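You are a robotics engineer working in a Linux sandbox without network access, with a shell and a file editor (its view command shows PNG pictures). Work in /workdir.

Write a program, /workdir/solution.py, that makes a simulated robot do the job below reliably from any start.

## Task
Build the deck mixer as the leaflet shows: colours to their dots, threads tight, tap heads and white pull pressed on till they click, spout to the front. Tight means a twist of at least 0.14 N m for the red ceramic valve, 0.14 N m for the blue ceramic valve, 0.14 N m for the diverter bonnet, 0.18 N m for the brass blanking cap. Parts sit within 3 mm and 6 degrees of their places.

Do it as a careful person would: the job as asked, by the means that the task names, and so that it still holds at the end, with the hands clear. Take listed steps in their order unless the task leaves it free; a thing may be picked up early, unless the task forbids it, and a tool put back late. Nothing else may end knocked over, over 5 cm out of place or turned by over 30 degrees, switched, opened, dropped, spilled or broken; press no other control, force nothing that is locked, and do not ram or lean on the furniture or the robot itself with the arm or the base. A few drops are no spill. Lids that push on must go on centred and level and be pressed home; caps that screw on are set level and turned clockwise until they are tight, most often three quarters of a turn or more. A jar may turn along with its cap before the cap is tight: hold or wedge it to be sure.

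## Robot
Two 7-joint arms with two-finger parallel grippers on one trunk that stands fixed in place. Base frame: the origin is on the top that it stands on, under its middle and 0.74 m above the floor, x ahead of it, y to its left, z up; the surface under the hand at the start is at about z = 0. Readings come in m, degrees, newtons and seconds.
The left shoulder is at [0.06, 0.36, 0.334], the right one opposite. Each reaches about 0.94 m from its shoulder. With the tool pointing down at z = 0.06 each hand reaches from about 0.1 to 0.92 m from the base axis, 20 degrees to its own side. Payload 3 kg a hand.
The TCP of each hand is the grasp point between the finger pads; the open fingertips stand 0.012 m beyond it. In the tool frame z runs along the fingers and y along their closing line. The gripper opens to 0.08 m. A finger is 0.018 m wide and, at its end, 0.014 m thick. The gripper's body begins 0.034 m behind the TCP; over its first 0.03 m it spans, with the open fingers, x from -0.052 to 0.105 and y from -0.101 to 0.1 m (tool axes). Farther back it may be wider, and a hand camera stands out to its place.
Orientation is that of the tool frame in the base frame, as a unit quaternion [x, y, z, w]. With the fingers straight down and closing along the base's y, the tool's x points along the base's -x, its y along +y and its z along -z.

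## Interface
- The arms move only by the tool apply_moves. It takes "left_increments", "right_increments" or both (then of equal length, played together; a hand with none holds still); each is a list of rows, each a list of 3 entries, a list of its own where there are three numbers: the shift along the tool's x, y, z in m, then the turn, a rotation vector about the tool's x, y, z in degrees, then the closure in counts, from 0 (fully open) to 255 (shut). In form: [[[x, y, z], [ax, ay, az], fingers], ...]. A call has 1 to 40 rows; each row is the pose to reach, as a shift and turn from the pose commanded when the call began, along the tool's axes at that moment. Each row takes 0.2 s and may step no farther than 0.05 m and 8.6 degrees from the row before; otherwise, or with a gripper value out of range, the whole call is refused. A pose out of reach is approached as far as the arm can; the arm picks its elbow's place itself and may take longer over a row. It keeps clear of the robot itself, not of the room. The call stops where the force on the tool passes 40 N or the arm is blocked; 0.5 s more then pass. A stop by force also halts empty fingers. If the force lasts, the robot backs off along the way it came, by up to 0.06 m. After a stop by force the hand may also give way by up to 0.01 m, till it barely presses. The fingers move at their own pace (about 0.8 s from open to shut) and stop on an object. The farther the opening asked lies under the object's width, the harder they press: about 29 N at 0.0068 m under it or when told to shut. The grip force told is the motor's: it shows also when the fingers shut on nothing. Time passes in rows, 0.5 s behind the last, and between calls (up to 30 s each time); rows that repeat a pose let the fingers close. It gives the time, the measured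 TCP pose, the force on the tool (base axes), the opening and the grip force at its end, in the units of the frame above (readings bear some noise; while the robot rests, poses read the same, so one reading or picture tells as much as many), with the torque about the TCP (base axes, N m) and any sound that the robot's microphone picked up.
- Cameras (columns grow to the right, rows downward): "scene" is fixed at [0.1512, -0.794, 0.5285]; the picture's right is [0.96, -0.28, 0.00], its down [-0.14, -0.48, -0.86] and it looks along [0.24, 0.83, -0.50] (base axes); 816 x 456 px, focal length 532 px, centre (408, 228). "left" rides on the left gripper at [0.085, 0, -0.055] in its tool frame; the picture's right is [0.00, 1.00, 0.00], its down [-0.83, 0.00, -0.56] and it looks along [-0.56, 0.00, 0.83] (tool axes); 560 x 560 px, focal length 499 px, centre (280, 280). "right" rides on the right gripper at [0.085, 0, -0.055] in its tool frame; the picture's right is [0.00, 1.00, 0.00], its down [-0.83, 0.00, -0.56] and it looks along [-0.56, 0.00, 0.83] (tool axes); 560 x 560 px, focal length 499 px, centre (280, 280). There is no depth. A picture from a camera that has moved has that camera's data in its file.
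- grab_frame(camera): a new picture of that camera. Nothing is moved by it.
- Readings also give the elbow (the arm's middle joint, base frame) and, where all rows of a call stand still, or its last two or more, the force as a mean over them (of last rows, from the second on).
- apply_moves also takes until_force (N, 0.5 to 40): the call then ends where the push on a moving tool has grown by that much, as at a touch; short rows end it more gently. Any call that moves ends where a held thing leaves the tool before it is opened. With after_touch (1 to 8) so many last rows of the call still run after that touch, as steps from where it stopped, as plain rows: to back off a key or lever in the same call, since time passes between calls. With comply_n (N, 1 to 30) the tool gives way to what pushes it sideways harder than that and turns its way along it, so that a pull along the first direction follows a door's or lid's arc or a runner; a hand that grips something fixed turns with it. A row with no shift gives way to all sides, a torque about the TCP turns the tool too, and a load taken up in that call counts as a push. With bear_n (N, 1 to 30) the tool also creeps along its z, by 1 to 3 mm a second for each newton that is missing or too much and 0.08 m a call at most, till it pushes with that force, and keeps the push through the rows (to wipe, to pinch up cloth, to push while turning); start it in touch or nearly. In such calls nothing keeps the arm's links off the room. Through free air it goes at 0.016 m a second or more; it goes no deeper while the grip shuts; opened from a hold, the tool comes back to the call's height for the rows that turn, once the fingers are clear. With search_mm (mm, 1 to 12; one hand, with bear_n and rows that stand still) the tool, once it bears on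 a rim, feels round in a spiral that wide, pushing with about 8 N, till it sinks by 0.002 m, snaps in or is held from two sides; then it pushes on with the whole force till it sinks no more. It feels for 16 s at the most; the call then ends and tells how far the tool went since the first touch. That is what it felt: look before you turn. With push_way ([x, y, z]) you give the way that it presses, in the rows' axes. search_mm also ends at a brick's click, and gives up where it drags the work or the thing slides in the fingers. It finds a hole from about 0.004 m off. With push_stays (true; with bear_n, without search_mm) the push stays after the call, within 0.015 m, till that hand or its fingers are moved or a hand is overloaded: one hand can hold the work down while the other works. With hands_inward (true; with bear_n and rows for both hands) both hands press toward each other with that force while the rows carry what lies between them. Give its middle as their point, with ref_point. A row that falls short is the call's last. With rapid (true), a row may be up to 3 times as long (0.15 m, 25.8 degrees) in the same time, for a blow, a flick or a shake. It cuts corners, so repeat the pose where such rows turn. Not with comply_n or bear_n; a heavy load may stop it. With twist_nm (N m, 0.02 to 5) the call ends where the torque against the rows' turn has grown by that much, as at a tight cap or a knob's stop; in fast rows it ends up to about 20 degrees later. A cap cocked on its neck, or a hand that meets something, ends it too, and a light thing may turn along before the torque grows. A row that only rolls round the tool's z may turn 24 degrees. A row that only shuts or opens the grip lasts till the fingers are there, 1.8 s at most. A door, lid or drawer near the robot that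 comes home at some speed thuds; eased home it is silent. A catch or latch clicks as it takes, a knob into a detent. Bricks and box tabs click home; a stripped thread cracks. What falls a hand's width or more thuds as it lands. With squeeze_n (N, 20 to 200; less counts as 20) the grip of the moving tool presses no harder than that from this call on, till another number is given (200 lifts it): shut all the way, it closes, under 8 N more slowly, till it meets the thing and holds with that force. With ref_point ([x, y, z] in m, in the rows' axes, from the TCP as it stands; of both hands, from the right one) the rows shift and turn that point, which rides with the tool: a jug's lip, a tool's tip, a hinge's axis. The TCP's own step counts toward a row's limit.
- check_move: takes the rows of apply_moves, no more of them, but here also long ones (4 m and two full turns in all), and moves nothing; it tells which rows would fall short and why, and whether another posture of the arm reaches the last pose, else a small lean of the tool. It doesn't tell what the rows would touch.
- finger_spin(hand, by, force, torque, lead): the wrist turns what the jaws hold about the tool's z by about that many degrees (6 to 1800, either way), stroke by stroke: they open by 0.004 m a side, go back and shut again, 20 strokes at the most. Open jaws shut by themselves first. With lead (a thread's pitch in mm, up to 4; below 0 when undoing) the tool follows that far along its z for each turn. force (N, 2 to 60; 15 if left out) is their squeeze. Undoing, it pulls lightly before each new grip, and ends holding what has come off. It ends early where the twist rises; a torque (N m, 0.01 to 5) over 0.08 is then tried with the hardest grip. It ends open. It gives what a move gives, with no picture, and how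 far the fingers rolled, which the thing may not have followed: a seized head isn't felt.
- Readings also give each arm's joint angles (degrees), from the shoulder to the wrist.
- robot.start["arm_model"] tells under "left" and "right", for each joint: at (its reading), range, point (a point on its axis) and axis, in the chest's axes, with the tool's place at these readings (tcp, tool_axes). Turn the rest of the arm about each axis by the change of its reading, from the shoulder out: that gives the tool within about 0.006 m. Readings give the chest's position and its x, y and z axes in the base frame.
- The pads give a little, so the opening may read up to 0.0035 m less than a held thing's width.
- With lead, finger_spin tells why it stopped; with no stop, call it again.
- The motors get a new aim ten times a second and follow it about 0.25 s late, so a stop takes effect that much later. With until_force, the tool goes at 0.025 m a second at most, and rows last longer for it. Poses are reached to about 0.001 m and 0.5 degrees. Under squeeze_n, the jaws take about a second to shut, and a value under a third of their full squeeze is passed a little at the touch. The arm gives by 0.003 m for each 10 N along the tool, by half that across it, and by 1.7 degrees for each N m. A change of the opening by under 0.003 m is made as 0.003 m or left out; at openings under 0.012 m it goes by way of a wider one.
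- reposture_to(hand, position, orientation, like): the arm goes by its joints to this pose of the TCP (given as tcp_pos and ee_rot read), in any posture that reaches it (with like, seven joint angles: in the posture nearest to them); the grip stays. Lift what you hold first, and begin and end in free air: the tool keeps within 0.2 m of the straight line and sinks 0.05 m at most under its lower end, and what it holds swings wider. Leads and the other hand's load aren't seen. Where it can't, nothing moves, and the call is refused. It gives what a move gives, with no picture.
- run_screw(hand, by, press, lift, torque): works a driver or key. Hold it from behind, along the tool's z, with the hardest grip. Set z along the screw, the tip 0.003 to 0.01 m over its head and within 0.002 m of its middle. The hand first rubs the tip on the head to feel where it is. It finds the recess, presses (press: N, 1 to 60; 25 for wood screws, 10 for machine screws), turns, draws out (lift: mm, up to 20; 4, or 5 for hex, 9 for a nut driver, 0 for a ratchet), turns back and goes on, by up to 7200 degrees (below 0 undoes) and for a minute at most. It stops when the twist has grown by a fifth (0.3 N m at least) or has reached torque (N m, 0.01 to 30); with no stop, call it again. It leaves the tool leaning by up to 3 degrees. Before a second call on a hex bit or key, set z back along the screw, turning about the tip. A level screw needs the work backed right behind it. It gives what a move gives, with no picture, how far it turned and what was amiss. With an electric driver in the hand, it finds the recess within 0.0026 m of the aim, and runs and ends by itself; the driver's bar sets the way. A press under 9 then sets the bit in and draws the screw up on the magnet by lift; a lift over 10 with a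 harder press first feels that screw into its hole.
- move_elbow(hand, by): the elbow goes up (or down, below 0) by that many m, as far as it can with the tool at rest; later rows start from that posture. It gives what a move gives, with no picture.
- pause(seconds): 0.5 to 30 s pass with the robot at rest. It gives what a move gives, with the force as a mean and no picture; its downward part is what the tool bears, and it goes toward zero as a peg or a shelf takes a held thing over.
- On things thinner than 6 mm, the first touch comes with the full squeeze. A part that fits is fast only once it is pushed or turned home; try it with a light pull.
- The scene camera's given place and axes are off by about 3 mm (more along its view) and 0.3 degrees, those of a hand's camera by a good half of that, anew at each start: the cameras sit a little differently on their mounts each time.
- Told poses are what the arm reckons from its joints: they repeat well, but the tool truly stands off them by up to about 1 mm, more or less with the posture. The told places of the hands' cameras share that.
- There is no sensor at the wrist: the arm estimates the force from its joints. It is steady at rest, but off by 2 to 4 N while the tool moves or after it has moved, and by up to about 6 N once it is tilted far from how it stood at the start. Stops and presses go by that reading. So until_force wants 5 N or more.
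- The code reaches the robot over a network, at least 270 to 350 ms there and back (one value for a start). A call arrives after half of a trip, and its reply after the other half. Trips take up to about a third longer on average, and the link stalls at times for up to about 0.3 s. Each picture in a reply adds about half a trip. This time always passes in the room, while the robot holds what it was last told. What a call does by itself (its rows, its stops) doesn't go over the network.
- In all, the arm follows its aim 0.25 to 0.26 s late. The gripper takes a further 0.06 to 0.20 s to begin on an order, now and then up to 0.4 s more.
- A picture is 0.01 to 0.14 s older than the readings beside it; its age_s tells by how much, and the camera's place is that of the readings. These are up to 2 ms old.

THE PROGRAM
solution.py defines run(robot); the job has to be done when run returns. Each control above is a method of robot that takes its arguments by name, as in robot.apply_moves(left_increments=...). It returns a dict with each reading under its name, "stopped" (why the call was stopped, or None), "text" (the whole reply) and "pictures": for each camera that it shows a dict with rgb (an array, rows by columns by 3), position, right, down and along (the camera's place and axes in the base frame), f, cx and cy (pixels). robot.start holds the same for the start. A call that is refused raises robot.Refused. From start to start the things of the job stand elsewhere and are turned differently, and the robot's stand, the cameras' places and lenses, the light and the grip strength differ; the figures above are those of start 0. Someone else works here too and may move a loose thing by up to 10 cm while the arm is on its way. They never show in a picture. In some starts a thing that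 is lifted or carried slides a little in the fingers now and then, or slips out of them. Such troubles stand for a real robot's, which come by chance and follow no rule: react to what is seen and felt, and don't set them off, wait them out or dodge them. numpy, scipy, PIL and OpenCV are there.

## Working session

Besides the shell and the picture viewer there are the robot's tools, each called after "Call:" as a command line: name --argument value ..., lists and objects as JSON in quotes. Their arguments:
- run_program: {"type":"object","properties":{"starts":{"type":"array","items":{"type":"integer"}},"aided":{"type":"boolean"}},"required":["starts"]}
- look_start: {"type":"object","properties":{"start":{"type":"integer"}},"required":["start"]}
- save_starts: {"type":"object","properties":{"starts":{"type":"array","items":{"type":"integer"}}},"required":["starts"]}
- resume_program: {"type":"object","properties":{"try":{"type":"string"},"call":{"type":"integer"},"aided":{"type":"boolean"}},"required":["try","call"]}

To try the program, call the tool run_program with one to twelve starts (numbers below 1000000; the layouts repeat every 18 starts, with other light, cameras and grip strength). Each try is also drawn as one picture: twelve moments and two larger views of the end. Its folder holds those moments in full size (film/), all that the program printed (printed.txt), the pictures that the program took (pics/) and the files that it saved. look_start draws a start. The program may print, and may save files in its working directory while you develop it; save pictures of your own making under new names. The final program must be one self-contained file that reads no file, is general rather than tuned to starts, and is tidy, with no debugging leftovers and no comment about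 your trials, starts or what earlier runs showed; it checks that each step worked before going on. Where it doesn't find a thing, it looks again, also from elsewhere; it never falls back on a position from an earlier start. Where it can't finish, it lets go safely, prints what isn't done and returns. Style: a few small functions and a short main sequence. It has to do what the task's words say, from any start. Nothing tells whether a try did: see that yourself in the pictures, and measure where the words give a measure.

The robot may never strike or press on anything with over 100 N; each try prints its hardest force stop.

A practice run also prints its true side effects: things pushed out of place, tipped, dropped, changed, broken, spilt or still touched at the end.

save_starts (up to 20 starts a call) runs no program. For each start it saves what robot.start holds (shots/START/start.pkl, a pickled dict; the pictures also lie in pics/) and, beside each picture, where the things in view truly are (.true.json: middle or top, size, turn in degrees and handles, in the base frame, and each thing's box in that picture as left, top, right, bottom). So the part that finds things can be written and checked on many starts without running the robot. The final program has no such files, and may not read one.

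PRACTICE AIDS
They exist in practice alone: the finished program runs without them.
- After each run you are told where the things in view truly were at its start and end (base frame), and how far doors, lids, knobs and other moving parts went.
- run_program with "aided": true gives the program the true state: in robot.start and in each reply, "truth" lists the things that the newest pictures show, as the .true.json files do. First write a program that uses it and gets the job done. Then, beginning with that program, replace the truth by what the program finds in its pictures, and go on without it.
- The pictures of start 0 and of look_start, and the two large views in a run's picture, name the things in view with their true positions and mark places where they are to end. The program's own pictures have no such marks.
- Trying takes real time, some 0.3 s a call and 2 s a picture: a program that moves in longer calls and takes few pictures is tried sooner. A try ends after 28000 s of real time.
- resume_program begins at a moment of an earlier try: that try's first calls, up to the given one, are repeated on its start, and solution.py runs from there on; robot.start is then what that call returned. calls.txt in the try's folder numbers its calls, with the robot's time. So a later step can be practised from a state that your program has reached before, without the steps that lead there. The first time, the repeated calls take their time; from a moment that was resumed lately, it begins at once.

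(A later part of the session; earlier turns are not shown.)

```bash
cd /workdir && ls -la . src dev runs && cat src/a_geom.py && cat src/c_arm.py
```

```text
.:
total 52
drwxr-xr-x  8 agent agent  4096 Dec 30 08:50 .
drwxr-xr-x 22 root  root   4096 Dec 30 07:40 ..
drwxr-xr-x  2 agent agent  4096 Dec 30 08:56 dev
drwxr-xr-x  2 agent agent  4096 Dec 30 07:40 pics
drwxr-xr-x 13 agent agent  4096 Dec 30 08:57 runs
drwxr-xr-x 20 agent agent  4096 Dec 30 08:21 shots
-rw-r--r--  1 agent agent 18842 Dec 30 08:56 solution.py
drwxr-xr-x  2 agent agent  4096 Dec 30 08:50 src
drwxr-xr-x  3 agent agent  4096 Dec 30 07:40 start0

dev:
total 76
drwxr-xr-x 2 agent agent 4096 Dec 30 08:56 .
drwxr-xr-x 8 agent agent 4096 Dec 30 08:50 ..
-rw-r--r-- 1 agent agent 1353 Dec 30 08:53 aid.py
-rw-r--r-- 1 agent agent  723 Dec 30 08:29 e1.py
-rw-r--r-- 1 agent agent 1226 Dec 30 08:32 e2.py
-rw-r--r-- 1 agent agent 2203 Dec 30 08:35 e3.py
-rw-r--r-- 1 agent agent 2830 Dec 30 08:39 e4.py
-rw-r--r-- 1 agent agent 2496 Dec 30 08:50 e5.py
-rw-r--r-- 1 agent agent 6589 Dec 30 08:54 e6.py
-rw-r--r-- 1 agent agent 1142 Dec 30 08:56 e7.py
-rw-r--r-- 1 agent agent 2222 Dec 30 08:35 kin0.py
-rw-r--r-- 1 agent agent 2039 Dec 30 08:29 lib0.py
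-rw-r--r-- 1 agent agent  785 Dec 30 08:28 lst.py
-rw-r--r-- 1 agent agent  718 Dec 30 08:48 m1.py
-rw-r--r-- 1 agent agent 2167 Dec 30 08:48 m2.py
-rw-r--r-- 1 agent agent  739 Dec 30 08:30 mont.py
-rw-r--r-- 1 agent agent  828 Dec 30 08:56 o1.py
-rw-r--r-- 1 agent agent 2027 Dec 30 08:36 vis.py

runs:
total 52
drwxr-xr-x 13 agent agent 4096 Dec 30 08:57 .
drwxr-xr-x  8 agent agent 4096 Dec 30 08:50 ..
drwxr-xr-x  3 agent agent 4096 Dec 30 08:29 002_start12
drwxr-xr-x  4 agent agent 4096 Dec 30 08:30 003_start0
drwxr-xr-x  4 agent agent 4096 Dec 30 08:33 004_start0
drwxr-xr-x  4 agent agent 4096 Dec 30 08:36 005_start12
drwxr-xr-x  4 agent agent 4096 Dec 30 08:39 006_start8
drwxr-xr-x  4 agent agent 4096 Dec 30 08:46 007_start8
drwxr-xr-x  4 agent agent 4096 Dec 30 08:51 008_start12
drwxr-xr-x  4 agent agent 4096 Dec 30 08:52 008_start3
drwxr-xr-x  4 agent agent 4096 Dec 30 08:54 009_start10
drwxr-xr-x  4 agent agent 4096 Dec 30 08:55 010_start10
drwxr-xr-x  4 agent agent 4096 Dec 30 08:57 011_start10

src:
total 28
drwxr-xr-x 2 agent agent  4096 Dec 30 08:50 .
drwxr-xr-x 8 agent agent  4096 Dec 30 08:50 ..
-rw-r--r-- 1 agent agent  1302 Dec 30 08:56 a_geom.py
-rw-r--r-- 1 agent agent 15045 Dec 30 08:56 c_arm.py
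import cv2
import numpy as np
from scipy.ndimage import map_coordinates
from scipy.sparse.csgraph import dijkstra
from scipy.spatial import cKDTree
from scipy.spatial.transform import Rotation

MM = 0.001
UP = np.array([0.0, 0.0, 1.0])


class Trouble(Exception):
    """A step did not work out; the caller may look again and retry."""


# ------------------------------------------------------------------ geometry

def unit(v):
    return v / (np.linalg.norm(v, axis=-1, keepdims=True) + 1e-12)


def turn(axis, degrees):
    return Rotation.from_rotvec(unit(np.array(axis, float)) * degrees, degrees=True).as_matrix()


def angle(a, b):
    return np.degrees(np.arccos(np.clip(unit(a) @ unit(b), -1, 1)))


def heading(v):
    return np.degrees(np.arctan2(v[1], v[0]))


def tool(yaw, pitch=0.0):
    """Tool axes with the fingers down; the camera looks toward yaw, and pitch swings the fingers that way."""
    return turn(UP, yaw) @ turn([0, 1, 0], -pitch) @ np.diag([-1.0, 1.0, -1.0])


def frame(axis):
    """A rotation whose z is the given axis."""
    x = unit(np.cross([0.0, 1.0, 0.0] if abs(axis[1]) < 0.9 else [1.0, 0.0, 0.0], axis))
    return np.c_[x, np.cross(axis, x), axis]


def lattice(*ranges):
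    return np.stack(np.meshgrid(*ranges, indexing='ij'), -1).reshape(-1, len(ranges))


# ------------------------------------------------------------------ the arms

CAMERA_PLACE = np.array([0.085, 0.0, -0.055])
CAMERA_ALONG = np.array([-0.562, 0.0, 0.827])
FINGERTIP = 0.0115
# Boxes in the tool frame: centre and half size in mm, and their turn about the tool's y.
HAND_BOXES = [((0, 0, -52), (22, 103, 18), 0), ((0, 0, -90), (31, 105, 22), 0), ((0, 0, -135), (45, 98, 23), 0),
              ((-38, 0, -63), (16, 22, 19), 0), ((92, 0, -66), (14, 16, 14), -34), ((55, 0, -82), (30, 8, 8), -20)]
EASY_POSTURE = np.array([15.0, 10.0, 0.0, 130.0, 0.0, 45.0, 0.0])
PARKED = np.array([-65.0, -45.0, 0.0, 150.0, 0.0, 75.0, 0.0])
REACH_LIMIT = np.array([0.68, 0.86])  # the arms keep over the bench: farthest x, and farthest y to either side
JOINT_WEIGHT = np.array([1.0, 1.0, 0.8, 0.8, 0.5, 0.5, 0.3])


def hand_boxes(opening, load=()):
    side = opening / 2 / MM
    fingers = [((0, s * (side + y), z), half, 0) for s in (-1, 1)
               for y, z, half in ((7, 2.3, (9, 7, 9.2)), (14, -11, (10, 6, 4.5)), (18, -25, (10.5, 9, 9.5)))]
    boxes = HAND_BOXES + fingers + list(load)
    return [(np.array(c) * MM, np.array(h) * MM, turn([0, 1, 0], a)) for c, h, a in boxes]


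def hand_clearance(p, R, boxes, points):
    """Least distance, up to 0.03 m, between the points and the hand at each of the poses p, R."""
    p, R = np.reshape(p, (-1, 3)), np.reshape(R, (-1, 3, 3))
    gap = np.full(len(p), 0.03)
    for i in range(len(p)):
        local = (points - p[i]) @ R[i]
        local = local[(np.abs(local[:, :2]).max(1) < 0.16) & (np.abs(local[:, 2]) < 0.19)]
        for centre, half, axes in boxes if len(local) else ():
            out = np.abs((local - centre) @ axes) - half
            out = out[(out[:, 0] < 0.03) & (out[:, 1] < 0.03) & (out[:, 2] < 0.03)]
            if len(out):
                gap[i] = min(gap[i], (np.linalg.norm(np.maximum(out, 0), axis=1) + np.minimum(out.max(1), 0)).min())
    return gap


def hand_floor(p, R, boxes):
    """The lowest corner of every box of the hand, as (poses, boxes, 3)."""
    p, R = np.reshape(p, (-1, 1, 3)), np.reshape(R, (-1, 3, 3))
    corners = []
    for centre, half, axes in boxes:
        A = R @ axes
        corners.append(R @ centre - np.einsum('nij,nj->ni', A, half * np.where(A[:, 2] < 0, -1, 1)))
    return p + np.stack(corners, 1)


class Chain:
    """Kinematics of one arm, and spheres that cover it."""

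    def __init__(self, model, chest):
        self.at = np.array(model['at'])
        self.low, self.high = np.array(model['range']).T
        self.point, self.axis = np.array(model['point']) + chest, unit(np.array(model['axis']))
        self.tcp, self.axes = np.array(model['tcp']) + chest, np.array(model['tool_axes']).T
        self.cross = np.array([np.cross(np.eye(3), a) for a in self.axis])
        shoulder, upper, elbow, wrist = self.point[[0, 2, 3, 4]]
        fore = self.axis[4] * np.sign(self.axis[4] @ (wrist - elbow))
        side = self.axis[5] * self.axis[0, 2]
        balls = [(0, shoulder + k * self.axis[1], 0.064) for k in (-0.065, 0, 0.065)]
        balls += [(0, shoulder - k * UP, r) for k, r in ((0.08, 0.066), (0.15, 0.064), (0.22, 0.075), (0.3, 0.1))]
        balls += [(1, shoulder + k * (upper - shoulder), 0.062) for k in (0.3, 0.55, 0.8)]
        balls += [(2, elbow + k * self.axis[3], 0.062) for k in (-0.05, 0.05)]
        balls += [(3, wrist - k * fore, 0.061) for k in (0.31, 0.23)]
        balls += [(4, wrist - k * fore + s * side, r) for k, s, r in
                  ((0.17, 0.05, 0.052), (0.11, 0.08, 0.038), (0.06, 0.085, 0.042), (0, 0.07, 0.06), (0, 0, 0.058))]
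        balls += [(6, self.tcp - k * self.axes[:, 2], 0.05) for k in (0.235, 0.18)]
        self.links = len(balls)
        balls += [(6, self.tcp + self.axes @ (0, y, z), 0.042) for y in (-0.07, 0, 0.07) for z in (-0.065, -0.12)]
        balls += [(6, self.tcp + self.axes @ c, r) for c, r in
                  (((0.092, 0, -0.066), 0.025), ((-0.04, 0, -0.062), 0.028), ((0, 0.03, -0.01), 0.03),
                   ((0, -0.03, -0.01), 0.03))]
        self.link, self.centre, self.radius = (np.array(column) for column in zip(*balls))

    def frames(self, q):
        q = np.radians(np.atleast_2d(q) - self.at)[:, :, None, None]
        R, t, Rs, ts = np.eye(3)[None], 0.0, [], []
        for i, K in enumerate(self.cross):
            Q = np.eye(3) + np.sin(q[:, i]) * K + (1 - np.cos(q[:, i])) * (K @ K)
            t = t + (R @ (self.point[i] - Q @ self.point[i])[..., None])[..., 0]
            R = R @ Q
            Rs.append(R)
            ts.append(t)
        return np.stack(Rs, 1), np.stack(ts, 1)

    def pose(self, q):
        R, t = self.frames(q)
        return R[:, 6] @ self.tcp + t[:, 6], R[:, 6] @ self.axes

    def spheres(self, q):
        R, t = self.frames(q)
        return np.einsum('nkij,kj->nki', R[:, self.link], self.centre) + t[:, self.link]

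    def solve(self, p, goal, q, rounds=30, margin=5):
        """Joint angles for a pose from each of the seeds q, and which of them reach it."""
        q = np.array(np.atleast_2d(q), float)
        for _ in range(rounds):
            R, t = self.frames(q)
            tcp = R[:, 6] @ self.tcp + t[:, 6]
            twist = Rotation.from_matrix(goal @ np.swapaxes(R[:, 6] @ self.axes, 1, 2)).as_rotvec()
            error = np.c_[p - tcp, 0.3 * twist]
            if np.abs(error).max() < 1e-4:
                break
            axes = np.einsum('nkij,kj->nki', R, self.axis)
            J = np.concatenate([np.cross(axes, tcp[:, None] - np.einsum('nkij,kj->nki', R, self.point) - t),
                                0.3 * axes], 2)
            for _ in range(2):
                step = np.degrees(J @ np.linalg.solve(np.swapaxes(J, 1, 2) @ J + 2e-4 * np.eye(6), error[..., None]))
                step = step[..., 0]
                J = J * ~(((q <= self.low + margin) & (step < 0)) | ((q >= self.high - margin) & (step > 0)))[..., None]
            step *= np.minimum(1, 30 / (np.abs(step).max(1, keepdims=True) + 1e-9))
            q = np.clip(q + step, self.low + margin, self.high - margin)
        return q, np.linalg.norm(error, axis=1) < 0.001

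    def strain(self, q):
        """How awkward the postures are: near the joints' ends, or far from an easy posture."""
        room = np.minimum(q - self.low, self.high - q)
        return (np.maximum(0, 22 - room) ** 2).sum(-1) / 6 + np.abs(q - EASY_POSTURE) @ [0, 0.1, 0.3, 0, 0.3, 0, 0.05]


class Arm:
    """One arm: its readings, planned travel by the joints, and straight moves of the tool."""

    def __init__(self, robot, hand, readings, room):
        self.robot, self.hand, self.readings, self.room = robot, hand, readings, room
        self.chain = Chain(readings['arm_model'][hand], np.array(readings['chest position']))
        self.random = np.random.default_rng(0)
        self.other, self.grip, self.load = None, 0, ()

    def read(self, name):
        return np.array(self.readings[self.hand + '_' + name], float)

    @property
    def p(self):
        return self.read('tcp_pos')

    @property
    def R(self):
        return Rotation.from_quat(self.read('ee_rot')).as_matrix()

    @property
    def q(self):
        return self.read('joint angles')

    @property
    def opening(self):
        return float(self.read('width'))

    def call(self, control, **arguments):
        try:
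            reply = getattr(self.robot, control)(**arguments)
        except self.robot.Refused as refusal:
            raise Trouble(f'{control} was refused: {refusal}')
        self.readings.update(reply)
        return reply

    def rows(self, rows, **options):
        """Plays rows of (shift, turn) in the tool's axes, and returns the first reply that tells of a stop."""
        for first in range(0, len(rows), 40):
            done = rows[first - 1] if first else (np.zeros(3), np.zeros(3))
            back = Rotation.from_rotvec(done[1], degrees=True).inv()
            part = [[back.apply(np.array(shift) - done[0]).tolist(),
                     (back * Rotation.from_rotvec(spin, degrees=True)).as_rotvec(degrees=True).tolist(), self.grip]
                    for shift, spin in rows[first:first + 40]]
            reply = self.call('apply_moves', **{self.hand + '_increments': part}, **options)
            if reply['stopped']:
                break
        return reply

    def line(self, p, R=None, speed=0.15, spin=35.0):
        shift = self.R.T @ (p - self.p)
        twist = np.zeros(3) if R is None else Rotation.from_matrix(self.R.T @ R).as_rotvec(degrees=True)
        n = int(np.ceil(max(np.linalg.norm(shift) / speed, np.linalg.norm(twist) / spin, 0.2) * 5 - 1e-6))
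        return [(shift * k / n, twist * k / n) for k in range(1, n + 1)]

    def move(self, p, R=None, speed=0.15, spin=35.0, settle=0, **options):
        rows = self.line(p, R, speed, spin)
        return self.rows(rows + rows[-1:] * settle, **options)

    def stay(self, count, **options):
        return self.rows([(np.zeros(3), np.zeros(3))] * count, **options)

    def set_opening(self, opening):
        self.grip = int(round(255 * np.clip(1 - opening / 0.08, 0, 1)))

    def reaches(self, p, R=None):
        shift, twist = self.line(p, R)[-1]
        rows = [[shift.tolist(), twist.tolist(), self.grip]]
        return 'fall short' not in self.robot.check_move(**{self.hand + '_increments': rows})['text']

    def link_clearance(self, q, other):
        """Least gap of the links to the room and the table, and of the whole arm to itself and the other arm."""
        chain, n = self.chain, self.chain.links
        balls = chain.spheres(q)
        moving, near, far = (chain.link >= 2) & (np.arange(len(chain.link)) < n), chain.link <= 1, chain.link >= 4
        gaps = [self.room.tree.query(balls[:, moving], distance_upper_bound=0.15)[0] - chain.radius[moving],
                balls[:, moving, 2] - chain.radius[moving] - 0.01]
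        for ours, centres, radii in ((far, balls[:, near], chain.radius[near]),
                                     (slice(n, None), balls[:, chain.link == 3], chain.radius[chain.link == 3]),
                                     (chain.link >= 1, self.other.chain.spheres(other), chain.radius + 0.01)):
            apart = np.linalg.norm(balls[:, ours, None] - centres[:, None], axis=-1)
            gaps.append((apart - chain.radius[ours, None] - radii).reshape(len(balls), -1))
        return np.concatenate(gaps, 1).min(1)

    def postures(self, poses, count=24):
        """Clear postures for the first pose from which the others follow in turn, as (cost, angles), best first."""
        chain = self.chain
        seeds = EASY_POSTURE + self.random.uniform(-1, 1, (count, 7)) * [90, 60, 110, 35, 130, 50, 130]
        seeds[0], seeds[1] = self.q, EASY_POSTURE
        first = q = None
        for p, R in poses:
            last = q
            q, good = chain.solve(p, R, seeds if q is None else q)
            gap = self.link_clearance(q, PARKED)
            if first is None:
                first, cost = q, np.abs(q - self.q) @ JOINT_WEIGHT / 8
            else:
                good &= np.abs(q - last)[:, :6].max(1) < 50
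            cost = cost + (chain.strain(q) + 2500 * np.maximum(0, 0.04 - gap)) / len(poses)
            good &= gap > 0.004
            first, q, cost = first[good], q[good], cost[good]
            if not good.any():
                return []
        return sorted(zip(cost, first), key=lambda pair: pair[0])

    def path_to(self, goal, barred):
        """A short chain of postures to the goal, joined by clear straight joint moves that avoid the barred ones."""
        chain, boxes, other = self.chain, hand_boxes(self.opening, self.load), self.other.q

        def clearance(q):
            p, R = chain.pose(q)
            lowest = hand_floor(p, R, boxes)[..., 2].min(1)
            tall = self.room.points[self.room.points[:, 2] > lowest.min() - 0.03]
            inside = REACH_LIMIT - np.abs(chain.spheres(q)[..., :2]) - chain.radius[:, None]
            return np.min([self.link_clearance(q, other) + 0.005, lowest - 0.006, inside.min((1, 2)),
                           hand_clearance(p, R, boxes, tall)], 0)

        def clear(a, b):
            q = np.linspace(a, b, int(np.abs(b - a).max() / 2.5) + 2)
            away = np.abs(q[:, None] - ends).max(2)
            if any(((np.abs(q - bad).max(1) < 8) & (away.min(1) > 8)).any() for bad in barred):
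                return False
            return (clearance(q) >= np.minimum((allowed + away * 0.0004).min(1), 0.02)).all()

        ends = np.array([self.q, goal])
        allowed = np.minimum(clearance(ends), 0.02) - 0.002
        if not barred and clear(*ends):
            return ends
        p, R = chain.pose(ends)
        lifted = np.concatenate([chain.solve(p + UP * rise, R, ends)[0] for rise in (0.04, 0.08, 0.14, 0.2)])
        spread = self.random.normal(size=(300, 7)) * self.random.uniform(0.2, 1.3, (300, 1)) * [25, 20, 25, 18, 25, 22, 25]
        between = ends[0] + self.random.uniform(0, 1, (300, 1)) * (ends[1] - ends[0]) + spread - [0, 10, 0, 5, 0, 0, 0]
        nodes = np.clip(np.r_[lifted, between], chain.low + 6, chain.high - 6)
        nodes = np.r_[ends, nodes[clearance(nodes) > 0.02]]
        cost, known = np.linalg.norm((nodes[:, None] - nodes) * JOINT_WEIGHT, axis=2) + 15, set()
        cost[0, 1] = cost[1, 0] = 0
        for _ in range(600):
            before, route = dijkstra(cost, indices=1, return_predecessors=True)[1], [0]
            while route[-1] > 1 or len(route) == 1:
                route.append(before[route[-1]])
            if route[-1] != 1:
                break
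            for i, j in zip(route, route[1:]):
                if (i, j) not in known and not clear(nodes[i], nodes[j]):
                    cost[i, j] = cost[j, i] = 0
                    break
                known.add((i, j))
            else:
                return nodes[route]
        raise Trouble('no clear way for the arm')

    def travel(self, goal):
        """Goes by the joints to the goal posture, in hops short enough to keep to the planned way."""
        barred = []
        while np.abs(goal - self.q).max() > 3:
            path = self.path_to(goal, barred)
            hops = [q for a, b in zip(path, path[1:]) for q in np.linspace(a, b, int(np.abs(b - a)[:6].max() / 55) + 2)[1:]]
            for q in hops:
                p, R = self.chain.pose(q)
                try:
                    reply = self.call('reposture_to', hand=self.hand, position=p[0].tolist(), like=q.tolist(),
                                      orientation=Rotation.from_matrix(R[0]).as_quat().tolist())
                except Trouble:
                    barred += [q, (q + self.q) / 2]
                    if len(barred) > 6:
                        raise
                    break
                if reply['stopped']:
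                    raise Trouble(reply['stopped'])
            else:
                return

    def go(self, goal):
        """Parks the other arm and travels."""
        self.other.travel(PARKED)
        self.travel(goal)
```

```bash
cd /workdir && cat dev/aid.py && cat dev/e6.py && cat dev/vis.py dev/mont.py dev/lst.py
```

```text
import pickle, time
class Room:
    def __init__(s): s.set({})
    def set(s, d):
        s.things = d
        s.points = np.concatenate([lattice(np.arange(-0.13, 0.075, 0.02), [-0.04, 0, 0.04], np.arange(0, 0.101, 0.02))] + list(d.values()))
        s.tree = cKDTree(s.points)
def truth_points(t):
    c = np.array(t['centre']); sx, sy, sz = t['size']
    if 'leaflet' in t['name']:
        g = lattice(np.linspace(0, 1, 25), np.linspace(-0.21, 0.21, 29))
        return c * [1, 1, 0] + np.c_[-0.0965 + 0.134 * g[:, 0], g[:, 1], 0.265 * g[:, 0]] @ turn(UP, t['yaw'] + 90).T
    g = lattice(*[np.linspace(-s / 2, s / 2, int(s / 0.008) + 2) for s in (sx, sy, sz)])
    if t['tilt'] > 45: g = g * [1.3, 1.3, 0.7]
    return c + g @ turn(UP, t['yaw']).T
def setup(robot):
    readings = dict(robot.start); room = Room()
    L, R = (Arm(robot, h, readings, room) for h in ('left', 'right'))
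    L.other, R.other = R, L
    return L, R, room
def grab(arm, log, tag):
    rep = arm.call('grab_frame', camera=arm.hand)
    P = rep['pictures'][arm.hand]
    log.append(dict(tag=tag, P=P, hand=arm.hand, p=arm.p, R=arm.R, opening=arm.opening, q={a.hand: a.q for a in (arm, arm.other)}, truth=rep.get('truth')))
    return rep

def retract(L, R):
    for a in (L, R):
        a.move(a.p * [1, 1, 0] + UP * 0.36)
        a.move(np.r_[min(a.p[0], 0.46), a.p[1:]])

# name: (radius mm, tcp height mm, socket (x, y), rim z, )
SP = {'black seat seal': (11, 17.5), 'ceramic valve': (15, 32), 'diverter piston': (8, 34), 'green check valve': (7.5, 27.5), 'diverter bonnet': (18, 15),
      'brass blanking cap': (17, 19), 'chrome shroud': (23, 33), 'tap head': (21, 22), 'white diverter pull': (11, 15.5), 'swivel spout': (10, 0)}
def spec(n): return next(v for k, v in SP.items() if k in n)
class Job:
    def __init__(s, robot):
        np.set_printoptions(precision=4, suppress=True, linewidth=200)
        if 'arm_model' not in robot.start: robot.start['arm_model'] = pickle.load(open('/workdir/shots/%d/start.pkl' % START, 'rb'))['arm_model']
        s.L, s.R, s.room = setup(robot); s.log = []; s.robot = robot
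        s.T = []
        s.update(pickle.load(open('/workdir/dev/t0.pkl', 'rb')) if not robot.start.get('truth') else robot.start['truth'])
    def update(s, truth):
        new = [t for t in truth if 'yaw' in t and 'board' not in t['name']]
        for t in new:
            same = [o for o in s.T if o['name'] == t['name']]
            if same and (len(same) == 2 or not ('seal' in t['name'] or 'shroud' in t['name'])):
                min(same, key=lambda o: np.linalg.norm(np.subtract(o['centre'], t['centre']))).update(t)
            elif not any(o['centre'] == t['centre'] for o in same): s.T.append(dict(t))
        s.obst()
    def obst(s, skip=None):
        d = {}
        for i, t in enumerate(s.T):
            if t is skip or t.get('held'): continue
            if 'body' in t['name']:
                g = lattice(np.arange(-0.032, 0.068, 0.006), np.arange(-0.135, 0.136, 0.006), [0.02, 0.036]); g = g[(g[:, 0] < 0.033) | (abs(g[:, 1]) < 0.06)]
                a = np.linspace(0, 6.28, 20)
                for x, y, r, z in ((0, .1, .019, .052), (0, -.1, .019, .052), (0, 0, .018, .061), (.04, .035, .014, .055), (.04, -.035, .013, .055)):
                    g = np.r_[g, np.c_[x + r * np.cos(a), y + r * np.sin(a), z + 0 * a]]
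                d[i] = s.site(0, 0) + g @ turn(UP, t['yaw'] + 90).T
            elif 'leaf' in t['name'] or 'spout' in t['name']: d[i] = truth_points(t)
            else:
                g = lattice(np.linspace(0, 6.28, 20), np.linspace(-.5, .5, 5)); r = t['size'][0] / 2
                d[i] = np.array(t['centre']) + np.c_[r * np.cos(g[:, 0]), r * np.sin(g[:, 0]), g[:, 1] * t['size'][2]]
        s.room.set(d)
    def site(s, x, y):
        b = s.get('body'); return np.array(b['centre']) * [1, 1, 0] + turn(UP, b['yaw'] + 90) @ [x - 0.0175, y, 0]
    def get(s, n, k=0): return sorted([t for t in s.T if n in t['name']], key=lambda t: t.get('done', 0))[k]
    def grab(s, a, tag):
        rep = grab(a, s.log, tag); s.update(rep['truth']); pickle.dump(s.log, open('log.pkl', 'wb'))
    def say(s, a, what, rep=None):
        extra = '' if rep is None else ' | '.join([str(rep['stopped'])] + [l for l in rep['text'].split('\n') if not l.startswith(('left_', 'right_', 'chest', 'clock', 'left j', 'right j', 'stopped'))])
        print('  ', what, a.p, 'F', a.read('wrist_force'), 'Tz', a.read('ft_torque')[2], 'w', a.opening, 'g', a.read('gripper_force'), extra[:330])
    def plan(s, arms, p, opening, yaws, up=0.06, load=()):
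        best = []
        for yaw in yaws:
            Rt = tool(yaw); gap = hand_clearance(p, Rt, hand_boxes(opening), s.room.points)[0]
            if gap < 0.001: continue
            for a in arms:
                for c, q in a.postures([(p + UP * up, Rt), (p, Rt)])[:1]:
                    best.append((c + 3000 * max(0, 0.012 - gap), a, q, Rt, gap))
        return min(best, key=lambda b: b[0])
    def pick(s, t, squeeze=30):
        r, h = spec(t['name']); op = 2 * r * MM + 0.014
        at = lambda: np.r_[t['centre'][:2], t['foot_top_z'][0] + h * MM]
        yaws = range(-180, 180, 15)
        if 'spout' in t['name']:
            at = lambda: np.r_[np.array(t['centre'][:2]) + [0.022, 0], 0.1255]; yaws = (0, 180)
        for k in range(3):
            s.obst(t); p = at()
            c, a, q, Rt, gap = s.plan((s.L, s.R), p, op, yaws)
            print('PICK', t['name'], a.hand, 'cost %.0f gap %.3f' % (c, gap), q.round(0), p)
            s.obst(); a.go(q); a.set_opening(op); a.move(p + UP * 0.06, Rt, settle=2); s.grab(a, 'hover ' + t['name'])
            if np.linalg.norm(at() - p) < 0.002: break
        a.move(p + UP * 0.028, Rt); rep = a.move(p, Rt, speed=0.025, until_force=10)
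        a.grip = 255; a.stay(3, squeeze_n=squeeze); s.say(a, 'grip', rep)
        rep = a.move(p + UP * 0.06, Rt, speed=0.06); s.say(a, 'lift', rep)
        t['held'] = 1; s.obst(); a.load = [((0, 0, 15), (r, r, h - 15 if h else 100), 0)]
        s.grab(a, 'lifted ' + t['name'])
        return a
    def above(s, a, t, xy, z, yaws=range(-90, 91, 15)):
        """z: height of the part's foot when seated"""
        p = s.site(*xy) + UP * (z + spec(t['name'])[1] * MM)
        c, _, q, Rt, gap = s.plan((a,), p + UP * 0.008, a.opening + 0.006, yaws, 0.042)
        print('  above cost %.0f gap %.3f' % (c, gap), q.round(0), p)
        a.go(q); a.move(p + UP * 0.05, Rt, settle=2); s.grab(a, 'above ' + t['name'])
        return s.site(*xy) + UP * p[2], Rt
    def down(s, a, p, Rt, start, force=8, speed=0.005):
        a.move(p + UP * start, Rt, speed=0.05, settle=2); s.say(a, 'pre'); s.grab(a, 'pre')
        rep = a.move(p, Rt, speed=speed, until_force=force); s.say(a, 'down', rep); return rep
    def release(s, a, t, extra=0.008, up=0.05):
        a.set_opening(a.opening + extra); a.stay(2); a.move(a.p + UP * up, speed=0.06); a.load = (); t['held'] = 0; t['done'] = 1
        s.grab(a, 'after ' + t['name']); print('   ->', t['centre'], t['foot_top_z'], t['yaw'], t['tilt'])
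    def screw(s, a, torque):
        for k in range(3):
            rep = a.call('finger_spin', hand=a.hand, by=1440, force=20, torque=torque, lead=1.5); s.say(a, 'spin', rep)
            if 'twist' in rep['text']: break
START = 10
def run(robot):
    j = Job(robot); retract(j.L, j.R)
    for y in (0.1, -0.1):
        t = j.get('seal'); a = j.pick(t); p, Rt = j.above(a, t, (0, y), 0.0465); j.down(a, p, Rt, 0.009); j.release(a, t)
    for n, y in (('red cer', 0.1), ('blue cer', -0.1)):
        t = j.get(n); a = j.pick(t); p, Rt = j.above(a, t, (0, y), 0.044); j.down(a, p, Rt, 0.012); j.screw(a, 0.2); j.release(a, t, 0.002)
    t = j.get('piston'); a = j.pick(t); p, Rt = j.above(a, t, (0.04, 0.035), 0.035); j.down(a, p, Rt, 0.025); j.release(a, t)
    t = j.get('check'); a = j.pick(t); p, Rt = j.above(a, t, (0.04, -0.035), 0.0405); j.down(a, p, Rt, 0.02); j.release(a, t)
import numpy as np, cv2, pickle, json
def proj(P, X):
    d = np.asarray(X, float) - P['position']
    z = d @ P['along']
    return np.stack([P['cx'] + P['f'] * (d @ P['right']) / z, P['cy'] + P['f'] * (d @ P['down']) / z], -1)
def load(png):
    P = {k: np.array(v) if isinstance(v, list) else v for k, v in json.load(open(png[:-4] + '.json')).items()}
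    P['rgb'] = cv2.imread(png)[..., ::-1].copy(); return P
def rect(P, O, U, V, ur, vr, res=0.0005, grid=0.01):
    """picture rectified on the plane O + u U + v V (v upward)"""
    u = np.arange(ur[0], ur[1], res); v = np.arange(vr[1], vr[0], -res)
    X = O + u[None, :, None] * np.array(U) + v[:, None, None] * np.array(V)
    m = proj(P, X).astype(np.float32) - 0.5
    im = cv2.remap(P['rgb'], m[..., 0], m[..., 1], cv2.INTER_CUBIC)
    ov = im.copy()
    if grid:
        for g in np.arange(np.ceil(ur[0] / grid), ur[1] / grid):
            x = int(round((g * grid - ur[0]) / res)); cv2.line(ov, (x, 0), (x, len(v)), (255, 0, 255) if g % 5 == 0 else (255, 255, 0), 1)
        for g in np.arange(np.ceil(vr[0] / grid), vr[1] / grid):
            y = int(round((vr[1] - g * grid) / res)); cv2.line(ov, (0, y), (len(u), y), (255, 0, 255) if g % 5 == 0 else (255, 255, 0), 1)
        im = cv2.addWeighted(im, 0.7, ov, 0.3, 0)
        for g in np.arange(np.ceil(ur[0] / grid / 5), ur[1] / grid / 5):
            cv2.putText(im, '%g' % (g * 5 * grid * 1000), (int((g * 5 * grid - ur[0]) / res), 12), 0, 0.4, (255, 255, 0))
        for g in np.arange(np.ceil(vr[0] / grid / 5), vr[1] / grid / 5):
            cv2.putText(im, '%g' % (g * 5 * grid * 1000), (0, int((vr[1] - g * 5 * grid) / res)), 0, 0.4, (255, 255, 0))
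    return im
def save(ims, out, cols=3):
    h = max(i.shape[0] for i in ims); w = max(i.shape[1] for i in ims)
    W = np.zeros((h * ((len(ims) + cols - 1) // cols), w * cols, 3), np.uint8)
    for k, i in enumerate(ims): W[(k // cols) * h:(k // cols) * h + i.shape[0], (k % cols) * w:(k % cols) * w + i.shape[1]] = i
    cv2.imwrite(out, W[..., ::-1])
import sys
from PIL import Image, ImageDraw
def mont(files, out, cols=3, rot=0, scale=1.0, crop=None):
    ims=[Image.open(f).convert('RGB') for f in files]
    if crop: ims=[i.crop(crop) for i in ims]
    ims=[i.rotate(rot) for i in ims]
    ims=[i.resize((int(i.width*scale),int(i.height*scale)),Image.LANCZOS) for i in ims]
    for i,f in zip(ims,files): ImageDraw.Draw(i).text((3,3),f.split('/')[-1],fill=(255,255,0))
    w=max(i.width for i in ims);h=max(i.height for i in ims)
    W=Image.new('RGB',(w*cols,h*((len(ims)+cols-1)//cols)))
    for k,i in enumerate(ims): W.paste(i,((k%cols)*w,(k//cols)*h))
    W.save(out)
if __name__=='__main__':
    mont(sys.argv[5:],sys.argv[1],int(sys.argv[2]),int(sys.argv[3]),float(sys.argv[4]))
import json,sys
for i in range(18):
    d={}
    for c in ['scene','left','right']:
        for t in json.load(open(f'shots/{i}/pics/000_{c}.true.json'))['things']:
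            k=(t['name'],tuple(t.get('centre',t.get('top',[0,0,0]))))
            if k not in d: d[k]=t
    print('---',i,len(d))
    o=[]
    for k,t in sorted(d.items()):
        if 'yaw' not in t: o.append(str(t)); continue
        o.append(f"{t['name'].replace('ceramic ','').replace('diverter ','').replace('chrome ','').replace('black seat ','').replace('brass blanking ','').replace('green ','').replace('mixer ','').replace('swivel ','')} {int(t['centre'][0]*1000)},{int(t['centre'][1]*1000)},{int(t['centre'][2]*1000)} y{int(t['yaw'])}"+(f" T{t['tilt']}" if t['tilt'] else ''))
    if i>=6: print('; '.join(o))
```

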